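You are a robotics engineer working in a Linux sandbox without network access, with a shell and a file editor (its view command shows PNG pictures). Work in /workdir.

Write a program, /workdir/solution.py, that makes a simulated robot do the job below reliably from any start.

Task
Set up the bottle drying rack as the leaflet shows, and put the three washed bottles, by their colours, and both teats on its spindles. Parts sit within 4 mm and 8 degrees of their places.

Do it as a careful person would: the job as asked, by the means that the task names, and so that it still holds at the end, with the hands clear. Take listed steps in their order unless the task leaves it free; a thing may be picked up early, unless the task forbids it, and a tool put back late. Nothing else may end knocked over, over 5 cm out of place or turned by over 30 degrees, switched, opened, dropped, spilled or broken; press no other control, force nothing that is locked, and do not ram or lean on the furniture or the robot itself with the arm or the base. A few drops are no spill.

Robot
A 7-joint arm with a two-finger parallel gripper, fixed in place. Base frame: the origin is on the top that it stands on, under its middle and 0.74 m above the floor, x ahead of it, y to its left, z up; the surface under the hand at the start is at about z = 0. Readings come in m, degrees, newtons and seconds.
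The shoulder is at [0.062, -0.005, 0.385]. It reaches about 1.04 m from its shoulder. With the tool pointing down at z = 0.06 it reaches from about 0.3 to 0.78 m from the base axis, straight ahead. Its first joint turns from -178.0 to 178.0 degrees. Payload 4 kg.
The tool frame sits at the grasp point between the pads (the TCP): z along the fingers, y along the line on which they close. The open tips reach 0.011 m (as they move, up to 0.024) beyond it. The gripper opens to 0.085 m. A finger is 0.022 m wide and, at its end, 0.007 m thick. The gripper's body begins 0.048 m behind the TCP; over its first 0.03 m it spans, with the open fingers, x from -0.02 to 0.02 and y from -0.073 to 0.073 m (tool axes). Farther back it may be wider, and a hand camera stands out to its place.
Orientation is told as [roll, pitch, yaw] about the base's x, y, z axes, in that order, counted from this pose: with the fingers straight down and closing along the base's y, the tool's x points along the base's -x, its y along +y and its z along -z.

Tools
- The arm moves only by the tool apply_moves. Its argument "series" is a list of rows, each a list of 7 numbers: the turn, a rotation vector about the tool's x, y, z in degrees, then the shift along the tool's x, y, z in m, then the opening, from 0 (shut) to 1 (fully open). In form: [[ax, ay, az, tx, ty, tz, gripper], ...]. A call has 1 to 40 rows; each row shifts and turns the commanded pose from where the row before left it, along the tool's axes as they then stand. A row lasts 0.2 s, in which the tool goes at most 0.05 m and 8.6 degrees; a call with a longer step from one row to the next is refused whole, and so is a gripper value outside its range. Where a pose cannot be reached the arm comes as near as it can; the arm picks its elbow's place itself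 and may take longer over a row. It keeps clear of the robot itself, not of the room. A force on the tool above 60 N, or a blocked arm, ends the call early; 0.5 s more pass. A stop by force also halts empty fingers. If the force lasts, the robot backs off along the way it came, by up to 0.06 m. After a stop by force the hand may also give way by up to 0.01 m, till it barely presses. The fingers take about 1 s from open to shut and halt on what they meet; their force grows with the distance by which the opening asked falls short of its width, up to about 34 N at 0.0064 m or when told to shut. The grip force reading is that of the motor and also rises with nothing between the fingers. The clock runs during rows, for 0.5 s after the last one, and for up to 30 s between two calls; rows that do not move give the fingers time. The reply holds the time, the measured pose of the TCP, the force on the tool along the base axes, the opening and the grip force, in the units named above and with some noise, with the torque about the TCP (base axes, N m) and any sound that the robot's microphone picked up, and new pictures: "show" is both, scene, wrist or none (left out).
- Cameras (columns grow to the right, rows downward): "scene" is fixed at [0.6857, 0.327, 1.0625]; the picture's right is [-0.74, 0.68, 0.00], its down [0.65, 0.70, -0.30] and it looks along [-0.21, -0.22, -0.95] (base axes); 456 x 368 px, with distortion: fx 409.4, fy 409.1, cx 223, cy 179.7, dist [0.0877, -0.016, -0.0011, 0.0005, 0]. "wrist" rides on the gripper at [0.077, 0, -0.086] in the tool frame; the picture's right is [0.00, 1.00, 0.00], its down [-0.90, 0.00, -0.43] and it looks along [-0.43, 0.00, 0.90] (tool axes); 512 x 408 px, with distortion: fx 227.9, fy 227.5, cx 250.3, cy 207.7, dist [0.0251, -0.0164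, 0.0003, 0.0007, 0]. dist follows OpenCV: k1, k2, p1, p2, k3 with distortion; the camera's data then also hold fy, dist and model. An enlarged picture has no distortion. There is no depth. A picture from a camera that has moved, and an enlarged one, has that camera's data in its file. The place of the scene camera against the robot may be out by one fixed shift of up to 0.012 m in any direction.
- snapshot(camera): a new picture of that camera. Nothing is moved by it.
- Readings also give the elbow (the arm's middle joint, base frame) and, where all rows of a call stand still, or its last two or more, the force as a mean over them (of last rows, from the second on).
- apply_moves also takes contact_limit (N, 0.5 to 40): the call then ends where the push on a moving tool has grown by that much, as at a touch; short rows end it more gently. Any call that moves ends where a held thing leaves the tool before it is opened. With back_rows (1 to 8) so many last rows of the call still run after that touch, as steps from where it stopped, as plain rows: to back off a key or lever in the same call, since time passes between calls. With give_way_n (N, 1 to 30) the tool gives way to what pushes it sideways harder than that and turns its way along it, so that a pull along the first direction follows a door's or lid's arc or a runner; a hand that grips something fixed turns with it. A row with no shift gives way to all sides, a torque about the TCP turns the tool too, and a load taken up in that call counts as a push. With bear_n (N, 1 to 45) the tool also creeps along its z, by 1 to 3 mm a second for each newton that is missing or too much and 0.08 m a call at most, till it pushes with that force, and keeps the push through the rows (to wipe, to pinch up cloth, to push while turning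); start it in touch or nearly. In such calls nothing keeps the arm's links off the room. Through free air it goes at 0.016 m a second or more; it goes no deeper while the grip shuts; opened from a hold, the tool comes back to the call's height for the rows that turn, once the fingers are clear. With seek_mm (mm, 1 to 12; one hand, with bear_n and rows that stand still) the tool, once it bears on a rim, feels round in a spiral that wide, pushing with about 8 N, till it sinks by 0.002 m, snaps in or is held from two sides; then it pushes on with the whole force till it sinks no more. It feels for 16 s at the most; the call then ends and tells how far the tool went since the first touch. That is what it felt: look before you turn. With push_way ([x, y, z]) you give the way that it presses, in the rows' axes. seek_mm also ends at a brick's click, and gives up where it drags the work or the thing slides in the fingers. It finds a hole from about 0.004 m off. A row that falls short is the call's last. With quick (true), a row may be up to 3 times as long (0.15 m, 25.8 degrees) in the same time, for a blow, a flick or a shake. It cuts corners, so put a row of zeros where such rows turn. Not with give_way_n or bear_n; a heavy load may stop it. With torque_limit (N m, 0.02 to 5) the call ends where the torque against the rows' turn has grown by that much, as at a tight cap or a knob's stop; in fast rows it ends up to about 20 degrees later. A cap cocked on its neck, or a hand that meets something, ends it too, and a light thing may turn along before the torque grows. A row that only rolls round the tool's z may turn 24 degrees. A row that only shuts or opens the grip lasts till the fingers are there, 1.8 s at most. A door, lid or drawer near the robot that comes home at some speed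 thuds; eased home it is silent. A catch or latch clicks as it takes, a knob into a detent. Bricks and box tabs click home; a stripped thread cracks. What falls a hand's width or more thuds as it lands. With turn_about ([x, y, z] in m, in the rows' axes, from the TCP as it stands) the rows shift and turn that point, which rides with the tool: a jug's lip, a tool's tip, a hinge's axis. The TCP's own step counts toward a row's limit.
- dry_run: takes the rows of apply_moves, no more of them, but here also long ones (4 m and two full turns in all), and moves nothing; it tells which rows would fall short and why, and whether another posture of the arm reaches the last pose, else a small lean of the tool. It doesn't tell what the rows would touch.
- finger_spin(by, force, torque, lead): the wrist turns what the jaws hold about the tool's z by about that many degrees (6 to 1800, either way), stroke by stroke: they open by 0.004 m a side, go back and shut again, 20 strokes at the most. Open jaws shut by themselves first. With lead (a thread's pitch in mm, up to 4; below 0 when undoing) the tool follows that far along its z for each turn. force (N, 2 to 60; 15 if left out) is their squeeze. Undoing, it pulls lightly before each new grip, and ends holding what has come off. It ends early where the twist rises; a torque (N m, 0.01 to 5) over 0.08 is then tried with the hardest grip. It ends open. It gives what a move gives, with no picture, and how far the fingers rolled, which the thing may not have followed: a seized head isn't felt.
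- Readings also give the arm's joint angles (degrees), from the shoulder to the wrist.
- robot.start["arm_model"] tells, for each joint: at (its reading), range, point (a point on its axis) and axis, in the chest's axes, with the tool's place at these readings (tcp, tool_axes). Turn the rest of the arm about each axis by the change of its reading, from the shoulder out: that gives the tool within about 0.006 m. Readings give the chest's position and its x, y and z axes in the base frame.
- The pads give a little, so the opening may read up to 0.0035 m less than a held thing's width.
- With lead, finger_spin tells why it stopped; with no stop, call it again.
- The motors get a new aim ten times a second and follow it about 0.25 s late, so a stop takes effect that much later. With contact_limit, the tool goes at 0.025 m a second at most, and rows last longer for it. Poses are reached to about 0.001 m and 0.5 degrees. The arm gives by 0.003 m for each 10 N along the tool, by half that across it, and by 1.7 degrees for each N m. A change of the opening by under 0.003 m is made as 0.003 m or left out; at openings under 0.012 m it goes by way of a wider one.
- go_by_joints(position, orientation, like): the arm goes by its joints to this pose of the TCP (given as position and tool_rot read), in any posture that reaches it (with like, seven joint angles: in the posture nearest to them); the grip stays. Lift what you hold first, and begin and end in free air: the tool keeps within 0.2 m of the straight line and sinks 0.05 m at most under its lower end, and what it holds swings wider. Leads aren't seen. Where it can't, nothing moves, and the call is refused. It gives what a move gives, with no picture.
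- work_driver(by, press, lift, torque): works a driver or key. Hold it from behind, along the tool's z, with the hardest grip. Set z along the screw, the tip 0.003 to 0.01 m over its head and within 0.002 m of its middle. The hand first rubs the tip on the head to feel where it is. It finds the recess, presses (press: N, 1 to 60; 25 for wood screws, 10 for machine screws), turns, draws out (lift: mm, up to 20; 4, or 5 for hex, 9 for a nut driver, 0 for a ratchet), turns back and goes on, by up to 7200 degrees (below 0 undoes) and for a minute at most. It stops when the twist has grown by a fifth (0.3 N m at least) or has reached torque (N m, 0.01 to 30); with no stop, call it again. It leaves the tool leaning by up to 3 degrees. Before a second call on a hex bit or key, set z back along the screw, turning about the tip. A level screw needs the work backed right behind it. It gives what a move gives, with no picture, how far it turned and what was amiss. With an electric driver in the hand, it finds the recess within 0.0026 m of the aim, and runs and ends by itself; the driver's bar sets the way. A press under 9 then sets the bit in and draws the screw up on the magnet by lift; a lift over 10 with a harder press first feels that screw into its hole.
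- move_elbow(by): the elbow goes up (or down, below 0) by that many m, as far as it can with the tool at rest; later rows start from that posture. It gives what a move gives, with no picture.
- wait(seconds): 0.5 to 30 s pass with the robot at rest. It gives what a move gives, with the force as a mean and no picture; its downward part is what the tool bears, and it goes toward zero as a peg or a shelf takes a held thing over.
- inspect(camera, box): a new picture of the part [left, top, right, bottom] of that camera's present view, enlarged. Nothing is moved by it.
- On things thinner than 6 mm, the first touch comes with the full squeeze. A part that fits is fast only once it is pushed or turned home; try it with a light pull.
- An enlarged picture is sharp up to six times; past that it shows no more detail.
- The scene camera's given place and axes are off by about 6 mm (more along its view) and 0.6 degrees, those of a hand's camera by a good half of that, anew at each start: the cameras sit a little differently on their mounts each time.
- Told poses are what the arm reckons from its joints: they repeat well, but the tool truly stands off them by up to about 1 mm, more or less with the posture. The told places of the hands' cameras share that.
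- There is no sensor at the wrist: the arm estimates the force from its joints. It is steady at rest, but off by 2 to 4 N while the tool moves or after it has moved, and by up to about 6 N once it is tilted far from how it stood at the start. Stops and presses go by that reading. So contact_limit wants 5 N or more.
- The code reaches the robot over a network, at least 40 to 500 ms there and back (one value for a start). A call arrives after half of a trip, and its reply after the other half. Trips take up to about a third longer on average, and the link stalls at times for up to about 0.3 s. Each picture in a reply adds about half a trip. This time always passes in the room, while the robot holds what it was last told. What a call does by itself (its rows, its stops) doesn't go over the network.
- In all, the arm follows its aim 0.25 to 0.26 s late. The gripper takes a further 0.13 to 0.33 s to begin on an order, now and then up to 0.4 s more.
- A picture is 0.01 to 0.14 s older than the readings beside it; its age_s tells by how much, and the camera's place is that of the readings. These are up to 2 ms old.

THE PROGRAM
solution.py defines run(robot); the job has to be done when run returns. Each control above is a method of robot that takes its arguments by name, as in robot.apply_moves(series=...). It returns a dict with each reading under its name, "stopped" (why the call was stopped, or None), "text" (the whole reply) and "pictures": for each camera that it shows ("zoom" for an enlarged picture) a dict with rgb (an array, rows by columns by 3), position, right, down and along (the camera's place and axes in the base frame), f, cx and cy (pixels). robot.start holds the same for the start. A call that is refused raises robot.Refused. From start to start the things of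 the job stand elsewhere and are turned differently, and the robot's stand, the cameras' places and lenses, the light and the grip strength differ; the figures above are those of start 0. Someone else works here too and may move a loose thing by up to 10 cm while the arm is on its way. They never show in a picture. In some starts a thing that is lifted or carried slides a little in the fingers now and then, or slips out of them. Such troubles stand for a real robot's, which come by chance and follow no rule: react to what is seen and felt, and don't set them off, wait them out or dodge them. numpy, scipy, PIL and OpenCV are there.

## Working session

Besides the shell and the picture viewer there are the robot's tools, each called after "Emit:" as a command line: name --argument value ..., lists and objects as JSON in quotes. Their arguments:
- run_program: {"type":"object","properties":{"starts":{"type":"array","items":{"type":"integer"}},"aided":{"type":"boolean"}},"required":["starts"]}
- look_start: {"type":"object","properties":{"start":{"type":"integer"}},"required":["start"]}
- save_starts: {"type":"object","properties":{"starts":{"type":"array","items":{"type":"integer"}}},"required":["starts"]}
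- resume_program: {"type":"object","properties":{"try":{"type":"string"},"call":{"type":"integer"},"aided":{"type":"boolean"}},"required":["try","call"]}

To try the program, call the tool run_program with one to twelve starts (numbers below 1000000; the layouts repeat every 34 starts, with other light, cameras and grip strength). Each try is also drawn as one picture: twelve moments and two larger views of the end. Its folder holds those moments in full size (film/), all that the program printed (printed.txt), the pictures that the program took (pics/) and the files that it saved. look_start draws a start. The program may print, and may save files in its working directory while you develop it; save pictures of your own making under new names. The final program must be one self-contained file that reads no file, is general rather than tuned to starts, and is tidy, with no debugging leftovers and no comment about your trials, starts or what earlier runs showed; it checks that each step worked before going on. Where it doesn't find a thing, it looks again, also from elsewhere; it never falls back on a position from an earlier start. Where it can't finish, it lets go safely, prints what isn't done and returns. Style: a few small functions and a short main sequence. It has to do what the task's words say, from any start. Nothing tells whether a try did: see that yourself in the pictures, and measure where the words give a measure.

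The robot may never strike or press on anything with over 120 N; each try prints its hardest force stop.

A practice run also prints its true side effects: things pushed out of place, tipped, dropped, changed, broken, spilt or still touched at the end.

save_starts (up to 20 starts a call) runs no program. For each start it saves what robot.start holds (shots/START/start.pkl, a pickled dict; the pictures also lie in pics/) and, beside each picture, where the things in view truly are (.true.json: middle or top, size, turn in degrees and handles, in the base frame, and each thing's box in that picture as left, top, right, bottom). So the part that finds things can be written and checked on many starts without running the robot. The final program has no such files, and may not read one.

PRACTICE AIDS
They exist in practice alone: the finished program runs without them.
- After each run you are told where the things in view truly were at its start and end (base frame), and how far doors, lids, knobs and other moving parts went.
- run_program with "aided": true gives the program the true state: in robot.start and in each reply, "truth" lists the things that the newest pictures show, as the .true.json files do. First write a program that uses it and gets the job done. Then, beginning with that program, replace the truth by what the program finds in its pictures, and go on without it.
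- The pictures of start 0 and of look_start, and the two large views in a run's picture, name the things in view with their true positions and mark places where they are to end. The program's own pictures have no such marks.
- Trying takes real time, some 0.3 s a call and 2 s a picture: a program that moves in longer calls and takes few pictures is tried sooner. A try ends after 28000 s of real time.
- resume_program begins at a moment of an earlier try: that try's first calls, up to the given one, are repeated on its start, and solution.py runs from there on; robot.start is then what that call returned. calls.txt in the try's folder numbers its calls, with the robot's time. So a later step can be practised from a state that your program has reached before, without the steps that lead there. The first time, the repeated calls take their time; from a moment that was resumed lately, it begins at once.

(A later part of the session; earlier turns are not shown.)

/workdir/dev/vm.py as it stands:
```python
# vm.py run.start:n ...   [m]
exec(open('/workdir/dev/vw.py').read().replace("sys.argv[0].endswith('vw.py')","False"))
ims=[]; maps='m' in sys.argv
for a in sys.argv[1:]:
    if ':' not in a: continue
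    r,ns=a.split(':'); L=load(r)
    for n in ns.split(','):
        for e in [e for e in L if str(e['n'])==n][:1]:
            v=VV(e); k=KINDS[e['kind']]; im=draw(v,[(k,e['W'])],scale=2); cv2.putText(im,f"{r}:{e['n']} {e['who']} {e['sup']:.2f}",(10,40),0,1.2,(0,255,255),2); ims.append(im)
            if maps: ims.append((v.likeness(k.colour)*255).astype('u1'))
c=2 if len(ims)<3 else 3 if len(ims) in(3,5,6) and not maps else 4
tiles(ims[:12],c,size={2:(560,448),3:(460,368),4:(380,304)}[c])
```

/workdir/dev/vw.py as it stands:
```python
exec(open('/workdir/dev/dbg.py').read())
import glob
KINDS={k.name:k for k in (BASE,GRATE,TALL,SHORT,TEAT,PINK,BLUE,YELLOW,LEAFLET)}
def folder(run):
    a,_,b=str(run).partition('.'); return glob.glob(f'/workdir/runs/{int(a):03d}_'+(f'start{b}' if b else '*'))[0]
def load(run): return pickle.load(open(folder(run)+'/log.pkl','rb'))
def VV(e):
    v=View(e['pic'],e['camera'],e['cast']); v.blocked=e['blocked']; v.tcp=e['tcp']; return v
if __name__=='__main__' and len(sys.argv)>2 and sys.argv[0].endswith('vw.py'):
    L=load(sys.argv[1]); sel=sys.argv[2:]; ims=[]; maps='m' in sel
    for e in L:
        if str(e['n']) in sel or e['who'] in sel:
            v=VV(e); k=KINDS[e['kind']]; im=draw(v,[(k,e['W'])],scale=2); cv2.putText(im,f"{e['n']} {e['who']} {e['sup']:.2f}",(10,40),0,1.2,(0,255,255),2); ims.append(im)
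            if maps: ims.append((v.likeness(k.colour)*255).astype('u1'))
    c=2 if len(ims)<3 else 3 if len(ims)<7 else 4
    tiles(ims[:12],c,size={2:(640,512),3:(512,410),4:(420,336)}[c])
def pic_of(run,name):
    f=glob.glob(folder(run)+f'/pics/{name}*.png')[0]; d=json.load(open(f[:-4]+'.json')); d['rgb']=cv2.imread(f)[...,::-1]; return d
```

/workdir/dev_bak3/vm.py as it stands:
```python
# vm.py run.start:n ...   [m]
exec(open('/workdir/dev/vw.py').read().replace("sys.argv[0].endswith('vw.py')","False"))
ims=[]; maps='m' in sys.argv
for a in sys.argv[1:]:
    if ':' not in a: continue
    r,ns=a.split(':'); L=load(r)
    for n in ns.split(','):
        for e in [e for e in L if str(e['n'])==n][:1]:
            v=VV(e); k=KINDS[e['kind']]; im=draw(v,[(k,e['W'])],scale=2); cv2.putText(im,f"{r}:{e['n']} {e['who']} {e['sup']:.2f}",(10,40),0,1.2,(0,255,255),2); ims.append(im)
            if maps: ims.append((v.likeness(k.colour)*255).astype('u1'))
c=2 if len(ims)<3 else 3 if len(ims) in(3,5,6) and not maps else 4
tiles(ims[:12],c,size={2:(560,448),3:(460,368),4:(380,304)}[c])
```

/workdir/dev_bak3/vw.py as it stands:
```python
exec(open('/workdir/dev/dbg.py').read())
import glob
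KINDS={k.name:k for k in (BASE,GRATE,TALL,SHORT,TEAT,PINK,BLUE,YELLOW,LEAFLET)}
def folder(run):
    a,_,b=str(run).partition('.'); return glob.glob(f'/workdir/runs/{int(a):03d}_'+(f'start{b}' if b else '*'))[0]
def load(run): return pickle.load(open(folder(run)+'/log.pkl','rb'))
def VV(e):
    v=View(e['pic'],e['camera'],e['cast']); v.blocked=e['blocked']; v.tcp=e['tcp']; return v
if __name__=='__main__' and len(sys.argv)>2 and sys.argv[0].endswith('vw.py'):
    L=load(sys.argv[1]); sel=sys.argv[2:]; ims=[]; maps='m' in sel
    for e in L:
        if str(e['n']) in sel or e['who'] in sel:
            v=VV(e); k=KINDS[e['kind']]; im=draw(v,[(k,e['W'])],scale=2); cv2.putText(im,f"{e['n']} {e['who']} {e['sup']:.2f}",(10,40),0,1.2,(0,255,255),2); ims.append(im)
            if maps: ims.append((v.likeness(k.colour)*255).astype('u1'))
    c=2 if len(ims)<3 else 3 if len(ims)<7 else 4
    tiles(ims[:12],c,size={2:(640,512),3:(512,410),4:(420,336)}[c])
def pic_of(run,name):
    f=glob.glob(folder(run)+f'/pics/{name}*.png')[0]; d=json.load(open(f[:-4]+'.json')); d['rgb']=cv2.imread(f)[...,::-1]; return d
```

Emit:
run_program --starts '[6,8]' --aided true

```text
start 6: the program ran to its end; ended at 506 s after 287 calls; force stops 0; side effects: none; picture: runs/024_start6/film.png
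truly, at the start (base frame, m): white drip base middle [0.46, 0.36, 0.013], turned 180.0 degrees; green rack grate middle [0.761, 0.36, 0.022], turned -90.0 degrees; tall white spindle middle [0.266, 0.436, 0.051], turned 180.0 degrees; tall white spindle middle [0.266, 0.36, 0.051], turned 180.0 degrees; tall white spindle middle [0.266, 0.284, 0.051], turned 180.0 degrees; short purple spindle middle [0.645, 0.446, 0.028], turned -180.0 degrees; short purple spindle middle [0.645, 0.392, 0.028], turned -180.0 degrees; washed pink bottle middle [0.186, 0.356, 0.058], turned -77.0 degrees; washed blue bottle middle [0.173, 0.284, 0.058], turned 180.0 degrees; washed yellow bottle middle [0.065, 0.479, 0.054], turned 28.0 degrees; washed silicone teat middle [0.645, 0.336, 0.025], turned 180.0 degrees; washed silicone teat middle [0.645, 0.276, 0.025], turned 180.0 degrees; bottle rack leaflet middle [0.36, 0.028, 0.133], turned 174.0 degrees
truly, at the end (base frame, m): white drip base middle [0.459, 0.361, 0.013], turned 180.0 degrees; green rack grate middle [0.458, 0.352, 0.031], turned 180.0 degrees; tall white spindle middle [0.383, 0.325, 0.068], turned 179.0 degrees; tall white spindle middle [0.457, 0.325, 0.068], turned -120.0 degrees; tall white spindle middle [0.531, 0.325, 0.068], turned -167.0 degrees; short purple spindle middle [0.395, 0.385, 0.045], turned 177.0 degrees; washed pink bottle middle [0.53, 0.326, 0.083], turned -122.0 degrees; washed blue bottle middle [0.457, 0.324, 0.083], turned -90.0 degrees; washed yellow bottle middle [0.384, 0.325, 0.083], turned 104.0 degrees; washed silicone teat middle [0.518, 0.384, 0.081], turned -122.0 degrees; washed silicone teat middle [0.395, 0.385, 0.081], turned -154.0 degrees; washed bottle tray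 middle [0.218, 0.36, 0.007], turned 180.0 degrees; bottle rack leaflet middle [0.36, 0.028, 0.133], turned 174.0 degrees; grate tray middle [0.717, 0.36, 0.007], turned 180.0 degrees
[129] Setback: the short spindle has been moved
[287] The rack is set up, with the bottles and teats on it.
[287] end t 497.7 done 11 jams

start 8: the program ran to its end; ended at 505 s after 284 calls; force stops 0; side effects: none; picture: runs/024_start8/film.png
truly, at the start (base frame, m): white drip base middle [0.442, -0.303, 0.013], turned 4.0 degrees; green rack grate middle [0.139, -0.31, 0.022], turned 90.0 degrees; tall white spindle middle [0.634, -0.386, 0.051], turned 0.0 degrees; tall white spindle middle [0.658, -0.299, 0.051], turned 164.0 degrees; tall white spindle middle [0.648, -0.221, 0.051], turned 116.0 degrees; short purple spindle middle [0.255, -0.396, 0.028], turned 0.0 degrees; short purple spindle middle [0.255, -0.342, 0.028], turned 0.0 degrees; washed pink bottle middle [0.727, -0.31, 0.058], turned 0.0 degrees; washed blue bottle middle [0.758, -0.219, 0.058], turned -151.0 degrees; washed yellow bottle middle [0.804, -0.417, 0.054], turned 63.0 degrees; washed silicone teat middle [0.255, -0.286, 0.025], turned 0.0 degrees; washed silicone teat middle [0.255, -0.226, 0.025], turned 0.0 degrees; bottle rack leaflet middle [0.52, -0.042, 0.133], turned -8.0 degrees; washed bottle tray middle [0.682, -0.31, 0.007], turned 0.0 degrees
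truly, at the end (base frame, m): white drip base middle [0.442, -0.302, 0.013], turned 4.0 degrees; green rack grate middle [0.441, -0.291, 0.031], turned 4.0 degrees; tall white spindle middle [0.365, -0.269, 0.068], turned -9.0 degrees; tall white spindle middle [0.439, -0.264, 0.068], turned -71.0 degrees; tall white spindle middle [0.513, -0.259, 0.068], turned -164.0 degrees; short purple spindle middle [0.505, -0.32, 0.045], turned 17.0 degrees; short purple spindle middle [0.381, -0.328, 0.045], turned -59.0 degrees; washed pink bottle middle [0.364, -0.268, 0.083], turned 19.0 degrees; washed blue bottle middle [0.438, -0.263, 0.083], turned -146.0 degrees; washed yellow bottle middle [0.511, -0.257, 0.083], turned 65.0 degrees; washed silicone teat middle [0.381, -0.328, 0.081], turned 15.0 degrees; washed silicone teat middle [0.505, -0.319, 0.081], turned -15.0 degrees; bottle rack leaflet middle [0.52, -0.042, 0.133], turned -8.0 degrees; grate tray middle [0.182, -0.31, 0.007], turned 0.0 degrees; washed bottle tray middle [0.682, -0.31, 0.007], turned 0.0 degrees
[177] slide blue bottle [ 4.7  0.3 -0.1] tilt 0 fit err [-2.2  0.3 -0.1] lean 0.4/0 0.95
[211] slide yellow bottle [ 4.6 -0.  -1. ] tilt 1 fit err [-2.5  0.5 -1. ] lean 0.3/1 0.79
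[284] The rack is set up, with the bottles and teats on it.
[284] end t 497.7 done 11 jams yellow9@195 teat5@233 teat8@238
```

```bash
cd /workdir; awk '/== pink/{f=1} f' runs/024_start8/dev.txt | cut -c1-150 | grep -v "measure_rack" | head -75; python3 dev/vm.py 24.8:177,211,192,197,229,235
```

```text
== pink bottle t=260.4 call 143
  [146] measure_loose pink bottle   sup 0.99 moved [-0.6 -1.3  1.1] err [-2.1 -0.1 -0.9] lean 0.1/0
  [147] grip 66.3 0.1
  [149] measure_loose pink bottle   sup 1.00 moved [-0.  -0.1  0.3] err [-2.2 -0.1 -0.6] lean 0.1/0
  [151] lower left 0.1 F [0.6, 0.9, 1.2] stop False stance [-25.  734.6  95.5 -33.5   0.1  -9.9] j7 -29.0
  [152] grip 51.9 19.6
  [157] measure_held  pink bottle   sup 0.90 moved [ 1.3 -2.   0.2] err [-1.9  1.2  0. ] lean 0.1/0
  [158] settle 1 miss(tool) [0.1 0.3 0.7]
  [159] lower left 2.2 F [0.5, 1.2, 4.3] stop False stance [-41.5 404.2 121.5   2.    0.2  -9.6] j7 22.8
  [160] grip 66.0 0.1
  [163] sits          pink bottle   sup 0.92 moved [-1.4  1.3 -1.2] err [-2.1  1.  -0.7] lean 0.1/0
== blue bottle t=298.1 call 163
  [166] measure_loose blue bottle   sup 0.98 moved [-0.  -0.6  1.1] err [-2.2 -0.4 -0.9] lean 0.0/0
  [167] grip 66.0 0.2
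  [169] measure_loose blue bottle   sup 0.97 moved [0.  0.3 0.3] err [-2.2 -0.1 -0.6] lean 0.0/0
  [171] lower left 0.1 F [0.8, 0.6, 0.5] stop False stance [-17.5 730.   95.4  -5.5   0.1 -10.1] j7 -0.3
  [172] grip 51.6 21.1
  [177] measure_held  blue bottle   sup 0.95 moved [ 2.1 -1.4  0.8] err [-2.2  0.3 -0.1] lean 0.4/0
slide blue bottle [ 4.7  0.3 -0.1] tilt 0 fit err [-2.2  0.3 -0.1] lean 0.4/0 0.95
  [179] settle 2 miss(tool) [ 0.1 -0.   1.3]
  [180] lower left 3.1 F [0.9, 0.9, 4.4] stop False stance [-35.  458.7 120.4  16.8   0.3  -9.9] j7 34.7
  [181] grip 66.3 0.0
  [184] sits          blue bottle   sup 0.90 moved [-1.5  1.3 -0.9] err [-2.3  0.7 -0.8] lean 0.0/0
== yellow bottle t=337.4 call 184
  [187] measure_loose yellow bottle sup 1.00 moved [ 0.   0.4 -4.5] err [-2.1 -0.2 -2.5] lean 0.0/0
  [188] grip 66.3 0.1
  [190] measure_loose yellow bottle sup 1.00 moved [-0.3  0.2 -0.4] err [-2.4 -0.  -2.9] lean 0.0/0
  [192] lower left 1.6 F [1.5, 1.0, 0.2] stop False stance [-29.4 851.2  95.2   3.9  -0.2 -34.4] j7 16.8
  [193] grip 51.9 20.3
  [195] lower left 12.3 F [1.7, 0.4, 0.2] stop True stance [-26.7 668.3  99.2   0.3  -0.2 -34.4] j7 20.5
  [196] grip 66.0 0.0
  [200] measure_loose yellow bottle sup 0.97 moved [ 1.8 -2.6  1.2] err [-2.4  0.7 -0.8] lean 0.1/0
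  [201] grip 66.0 0.0
  [203] measure_loose yellow bottle sup 0.95 moved [-0.1  0.1  0.1] err [-2.5  0.7 -0.6] lean 0.1/0
  [205] lower left -0.4 F [0.4, 0.5, 0.9] stop False stance [-26.7 667.8  93.    1.5   0.3   0. ] j7 5.1
  [206] grip 51.9 20.3
  [211] measure_held  yellow bottle sup 0.79 moved [ 2.1 -1.3 -0. ] err [-2.5  0.5 -1. ] lean 0.3/1
slide yellow bottle [ 4.6 -0.  -1. ] tilt 1 fit err [-2.5  0.5 -1. ] lean 0.3/1 0.79
  [212] settle 1 miss(tool) [ 0.1 -0.4  0.7]
  [213] lower left 2.7 F [-0.5, -0.8, 7.6] stop False stance [-29.8 517.3 118.4   7.6   0.3   0.4] j7 12.5
  [214] grip 66.0 0.0
  [217] sits          yellow bottle sup 0.87 moved [-1.8  1.8  0.2] err [-2.  -0.2 -0. ] lean 0.2/0
== teat t=403.4 call 217
  [220] measure_loose teat          sup 1.00 moved [-0.6 -0.3  2.9] err [-2.1  0.9  0.4] lean 0.0/0
  [221] grip 26.1 0.1
  [223] measure_loose teat          sup 1.00 moved [ 0.3 -0.3  0.4] err [-1.8  0.6  0.8] lean 0.0/0
  [225] lower left 0.6 F [0.6, 1.2, 1.2] stop False stance [-56.  345.1  58.9 -21.3  -0.   -0.1] j7 3.8
  [226] grip 9.9 8.2
  [231] measure_held  teat          sup 0.92 moved [ 0.7 -2.2 -0.2] err [-1.7  0.1  0.5] lean 0.8/1
  [232] settle 1 miss(tool) [0.1 0.  1. ]
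  [233] lower left 8.4 F [1.8, 0.5, -0.9] stop True stance [-45.7 458.4 120.  -13.   -0.2   1.1] j7 0.9
  [236] measure_held  teat          sup 0.93 moved [ 0.1 -0.9  1.3] err [-1.2  0.5  2.1] lean 0.7/1
  [237] settle 1 miss(tool) [-0.1  0.1 -0.2]
  [238] lower left 11.2 F [0.5, 0.9, 1.4] stop True stance [-45.5 457.6 121.5 -13.6  -0.1   1.7] j7 0.5
  [241] measure_held  teat          sup 0.92 moved [-0.1 -0.7 -0.7] err [-1.6  0.6  0.9] lean 1.6/2
  [243] settle 2 miss(tool) [-0.   0.3  0.1]
  [244] lower left 3.1 F [-1.2, 1.0, 8.3] stop False stance [-45.7 459.5 114.1 -13.    0.4   3.3] j7 1.6
  [245] grip 26.1 0.0
  [248] sits          teat          sup 0.99 moved [-0.3  0.7  0.9] err [-2.1  0.4  1.2] lean 0.3/0
== teat t=456.6 call 248
  [251] measure_loose teat          sup 1.00 moved [-0.5  0.5  2. ] err [-2.   1.  -0.5] lean 0.0/0
  [252] grip 26.1 0.0
  [254] measure_loose teat          sup 1.00 moved [-0.1 -0.4  1.3] err [-2.1  0.7  0.8] lean 0.0/0
  [256] lower left -0.1 F [0.2, 0.1, 0.3] stop False stance [-49.5 296.8  58.2 -28.8  -0.2   0. ] j7 -1.4
  [257] grip 9.9 8.9
  [262] measure_held  teat          sup 0.87 moved [-0.8 -1.9 -1. ] err [-1.9  0.7  0. ] lean 2.4/1
  [265] settle 3 miss(tool) [-0.4  0.1  0.9]
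  [266] lower left 3.5 F [-0.6, 1.4, 6.9] stop False stance [-35.8 548.6 113.6 -54.6  -0.2   3. ] j7 -34.8
  [267] grip 26.1 0.0
  [270] sits          teat          sup 0.97 moved [-0.3  0.8  1.6] err [-2.3  0.1  1. ] lean 0.4/0
  [274] sits          grate         sup 0.95 moved [-1.1  1.1 -0.7] err [-2.3  0.  -0.7] lean 0.5/0 yaw -0.4
  [276] sits          pink bottle   sup 0.75 moved [-1.4  1.7 -0.6] err [-2.4  0.9 -0. ] lean 0.2/0
  [278] sits          blue bottle   sup 0.81 moved [-1.4  1.3 -0.8] err [-2.5  0.5 -0.7] lean 0.2/0
  [280] sits          yellow bottle sup 0.92 moved [-2.   1.7 -1.2] err [-2.  -0.3 -1.5] lean 0.4/0
  [282] sits          teat          sup 1.00 moved [0.4 0.7 2. ] err [-1.9  0.7  2.3] lean 1.0/0
```

```bash
cd /workdir; grep "measure_held\|calib \|sits" runs/024_start8/dev.txt | cut -c1-150 | head -14;  grep "measure_rack" runs/024_start8/dev.txt | cut -c1-150 | sed -n 18,30p; grep "measure_held\|calib " runs/024_start6/dev.txt | cut -c1-150
```

```text
calib [0.64, 0.48, -2.07, 0.22, -0.05, -0.15, 2.2, 1.19, -0.04] std 0.26
  [25] measure_held  grate         sup 0.99 moved [-1.5  0.5 -0.4] err [-0.9  0.7 -0.7] lean 0.1/0 yaw -0.2
  [31] sits          grate         sup 0.99 moved [ 0.9  0.6 -0.9] err [-1.1  0.6 -0.9] lean 0.4/0 yaw -0.3
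  [45] measure_held  tall spindle  sup 0.85 moved [ 0.8 -2.   0.2] err [-2.   0.4 -0.1] lean 0.8/0
  [54] sits          tall spindle  sup 0.83 moved [-0.4  0.2 -0.4] err [-1.6  0.1 -0.3] lean 0.6/0
  [68] measure_held  tall spindle  sup 0.93 moved [-0.3 -0.4 -0. ] err [-1.  -0.4 -0.7] lean 0.5/1
  [74] sits          tall spindle  sup 0.80 moved [-0.4  0.1  0.3] err [-2.2  0.5  0.4] lean 0.4/0
  [88] measure_held  tall spindle  sup 0.95 moved [ 0.5 -1.2  0.2] err [-2.2  0.3  0.3] lean 0.5/0
  [97] sits          tall spindle  sup 0.84 moved [-0.5  0.2  0.1] err [-2.1  0.  -0.1] lean 0.6/0
  [111] measure_held  short spindle sup 0.99 moved [-1.5 -1.3 -0.2] err [-1.2  0.8  0.2] lean 0.5/0
  [120] sits          short spindle sup 0.84 moved [-0.3  0.8 -0.3] err [-1.9  1.  -0. ] lean 0.2/0
  [134] measure_held  short spindle sup 0.99 moved [ 0.9 -2.  -0.3] err [-2.3  1.1 -0.3] lean 0.8/0
  [143] sits          short spindle sup 0.92 moved [-0.1  0.4  0.4] err [-2.2  0.8  0.1] lean 0.2/0
  [157] measure_held  pink bottle   sup 0.90 moved [ 1.3 -2.   0.2] err [-1.9  1.2  0. ] lean 0.1/0
  [154] measure_rack  grate         sup 0.98 moved [ 0.1  0.2 -0.4] err [-2.1  0.4 -0.4] lean 0.3/0 yaw -0.3
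  [156] measure_rack  grate         sup 0.97 moved [-0.   0.1 -0.4] err [-2.1  0.5 -0.4] lean 0.3/0 yaw -0.3
  [162] measure_rack  grate         sup 0.95 moved [ 0.  -0.1 -0.5] err [-2.1  0.4 -0.5] lean 0.3/0 yaw -0.3
  [174] measure_rack  grate         sup 0.94 moved [-0.5  0.  -0.3] err [-2.6  0.4 -0.3] lean 0.3/0 yaw -0.3
  [176] measure_rack  grate         sup 0.94 moved [ 0.2  0.1 -0.5] err [-2.4  0.5 -0.5] lean 0.3/0 yaw -0.3
  [183] measure_rack  grate         sup 0.94 moved [ 0.3 -0.  -0.5] err [-2.1  0.5 -0.5] lean 0.3/0 yaw -0.3
  [208] measure_rack  grate         sup 0.95 moved [-0.7 -0.  -0.1] err [-2.8  0.4 -0.1] lean 0.3/0 yaw -0.4
  [210] measure_rack  grate         sup 0.94 moved [ 0.1 -0.  -0.2] err [-2.6  0.4 -0.2] lean 0.3/0 yaw -0.4
  [216] measure_rack  grate         sup 0.94 moved [ 0.1  0.1 -0. ] err [-2.5  0.5 -0. ] lean 0.3/0 yaw -0.4
  [228] measure_rack  grate         sup 0.97 moved [ 0.2 -0.5 -0.4] err [-2.3 -0.  -0.4] lean 0.4/0 yaw -0.3
  [230] measure_rack  grate         sup 0.96 moved [ 0.2 -0.1 -0.5] err [-2.  -0.2 -0.5] lean 0.4/0 yaw -0.3
  [235] measure_rack  grate         sup 0.96 moved [-0.2  0.3 -0.3] err [-2.2  0.1 -0.3] lean 0.4/0 yaw -0.3
  [240] measure_rack  grate         sup 0.96 moved [ 0.1 -0.1 -0.4] err [-2.1 -0.  -0.4] lean 0.4/0 yaw -0.2
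calib [1.45, 2.01, 1.91, 0.28, -0.3, -0.16, 1.61, 1.66, -0.05] std 0.20
  [26] measure_held  grate         sup 0.98 moved [ 0.3 -0.6 -0.3] err [-0.8  0.8 -1.2] lean 0.2/0 yaw -0.2
  [49] measure_held  tall spindle  sup 0.89 moved [1.6 0.3 0.6] err [-0.3  1.5  0.6] lean 0.7/1
  [72] measure_held  tall spindle  sup 0.76 moved [0.7 1.2 0.2] err [-1.3  1.   0.2] lean 0.1/0
  [93] measure_held  tall spindle  sup 0.80 moved [0.7 0.4 0.2] err [-0.4  2.2 -0.4] lean 0.9/0
  [114] measure_held  short spindle sup 0.93 moved [ 0.8 -0.  -0.4] err [-0.7  0.8 -0.3] lean 0.4/0
  [157] measure_held  short spindle sup 0.92 moved [1.3 0.3 0.8] err [-0.1  1.   0.8] lean 1.3/0
  [178] measure_held  pink bottle   sup 0.85 moved [ 0.9 -0.2 -0.6] err [-0.6  1.1  0.3] lean 0.1/0
  [201] measure_held  blue bottle   sup 0.71 moved [0.3 0.6 0.4] err [-1.4  1.1  0.3] lean 1.0/0
  [221] measure_held  yellow bottle sup 0.70 moved [-0.6  0.8 -0. ] err [-0.3  1.   0. ] lean 0.0/0
  [244] measure_held  teat          sup 0.88 moved [ 0.2  0.5 -3. ] err [-0.7  0.2 -1.8] lean 2.6/0
  [264] measure_held  teat          sup 0.97 moved [ 0.6  0.2 -1.5] err [-1.9  0.2 -0.6] lean 0.8/0
```

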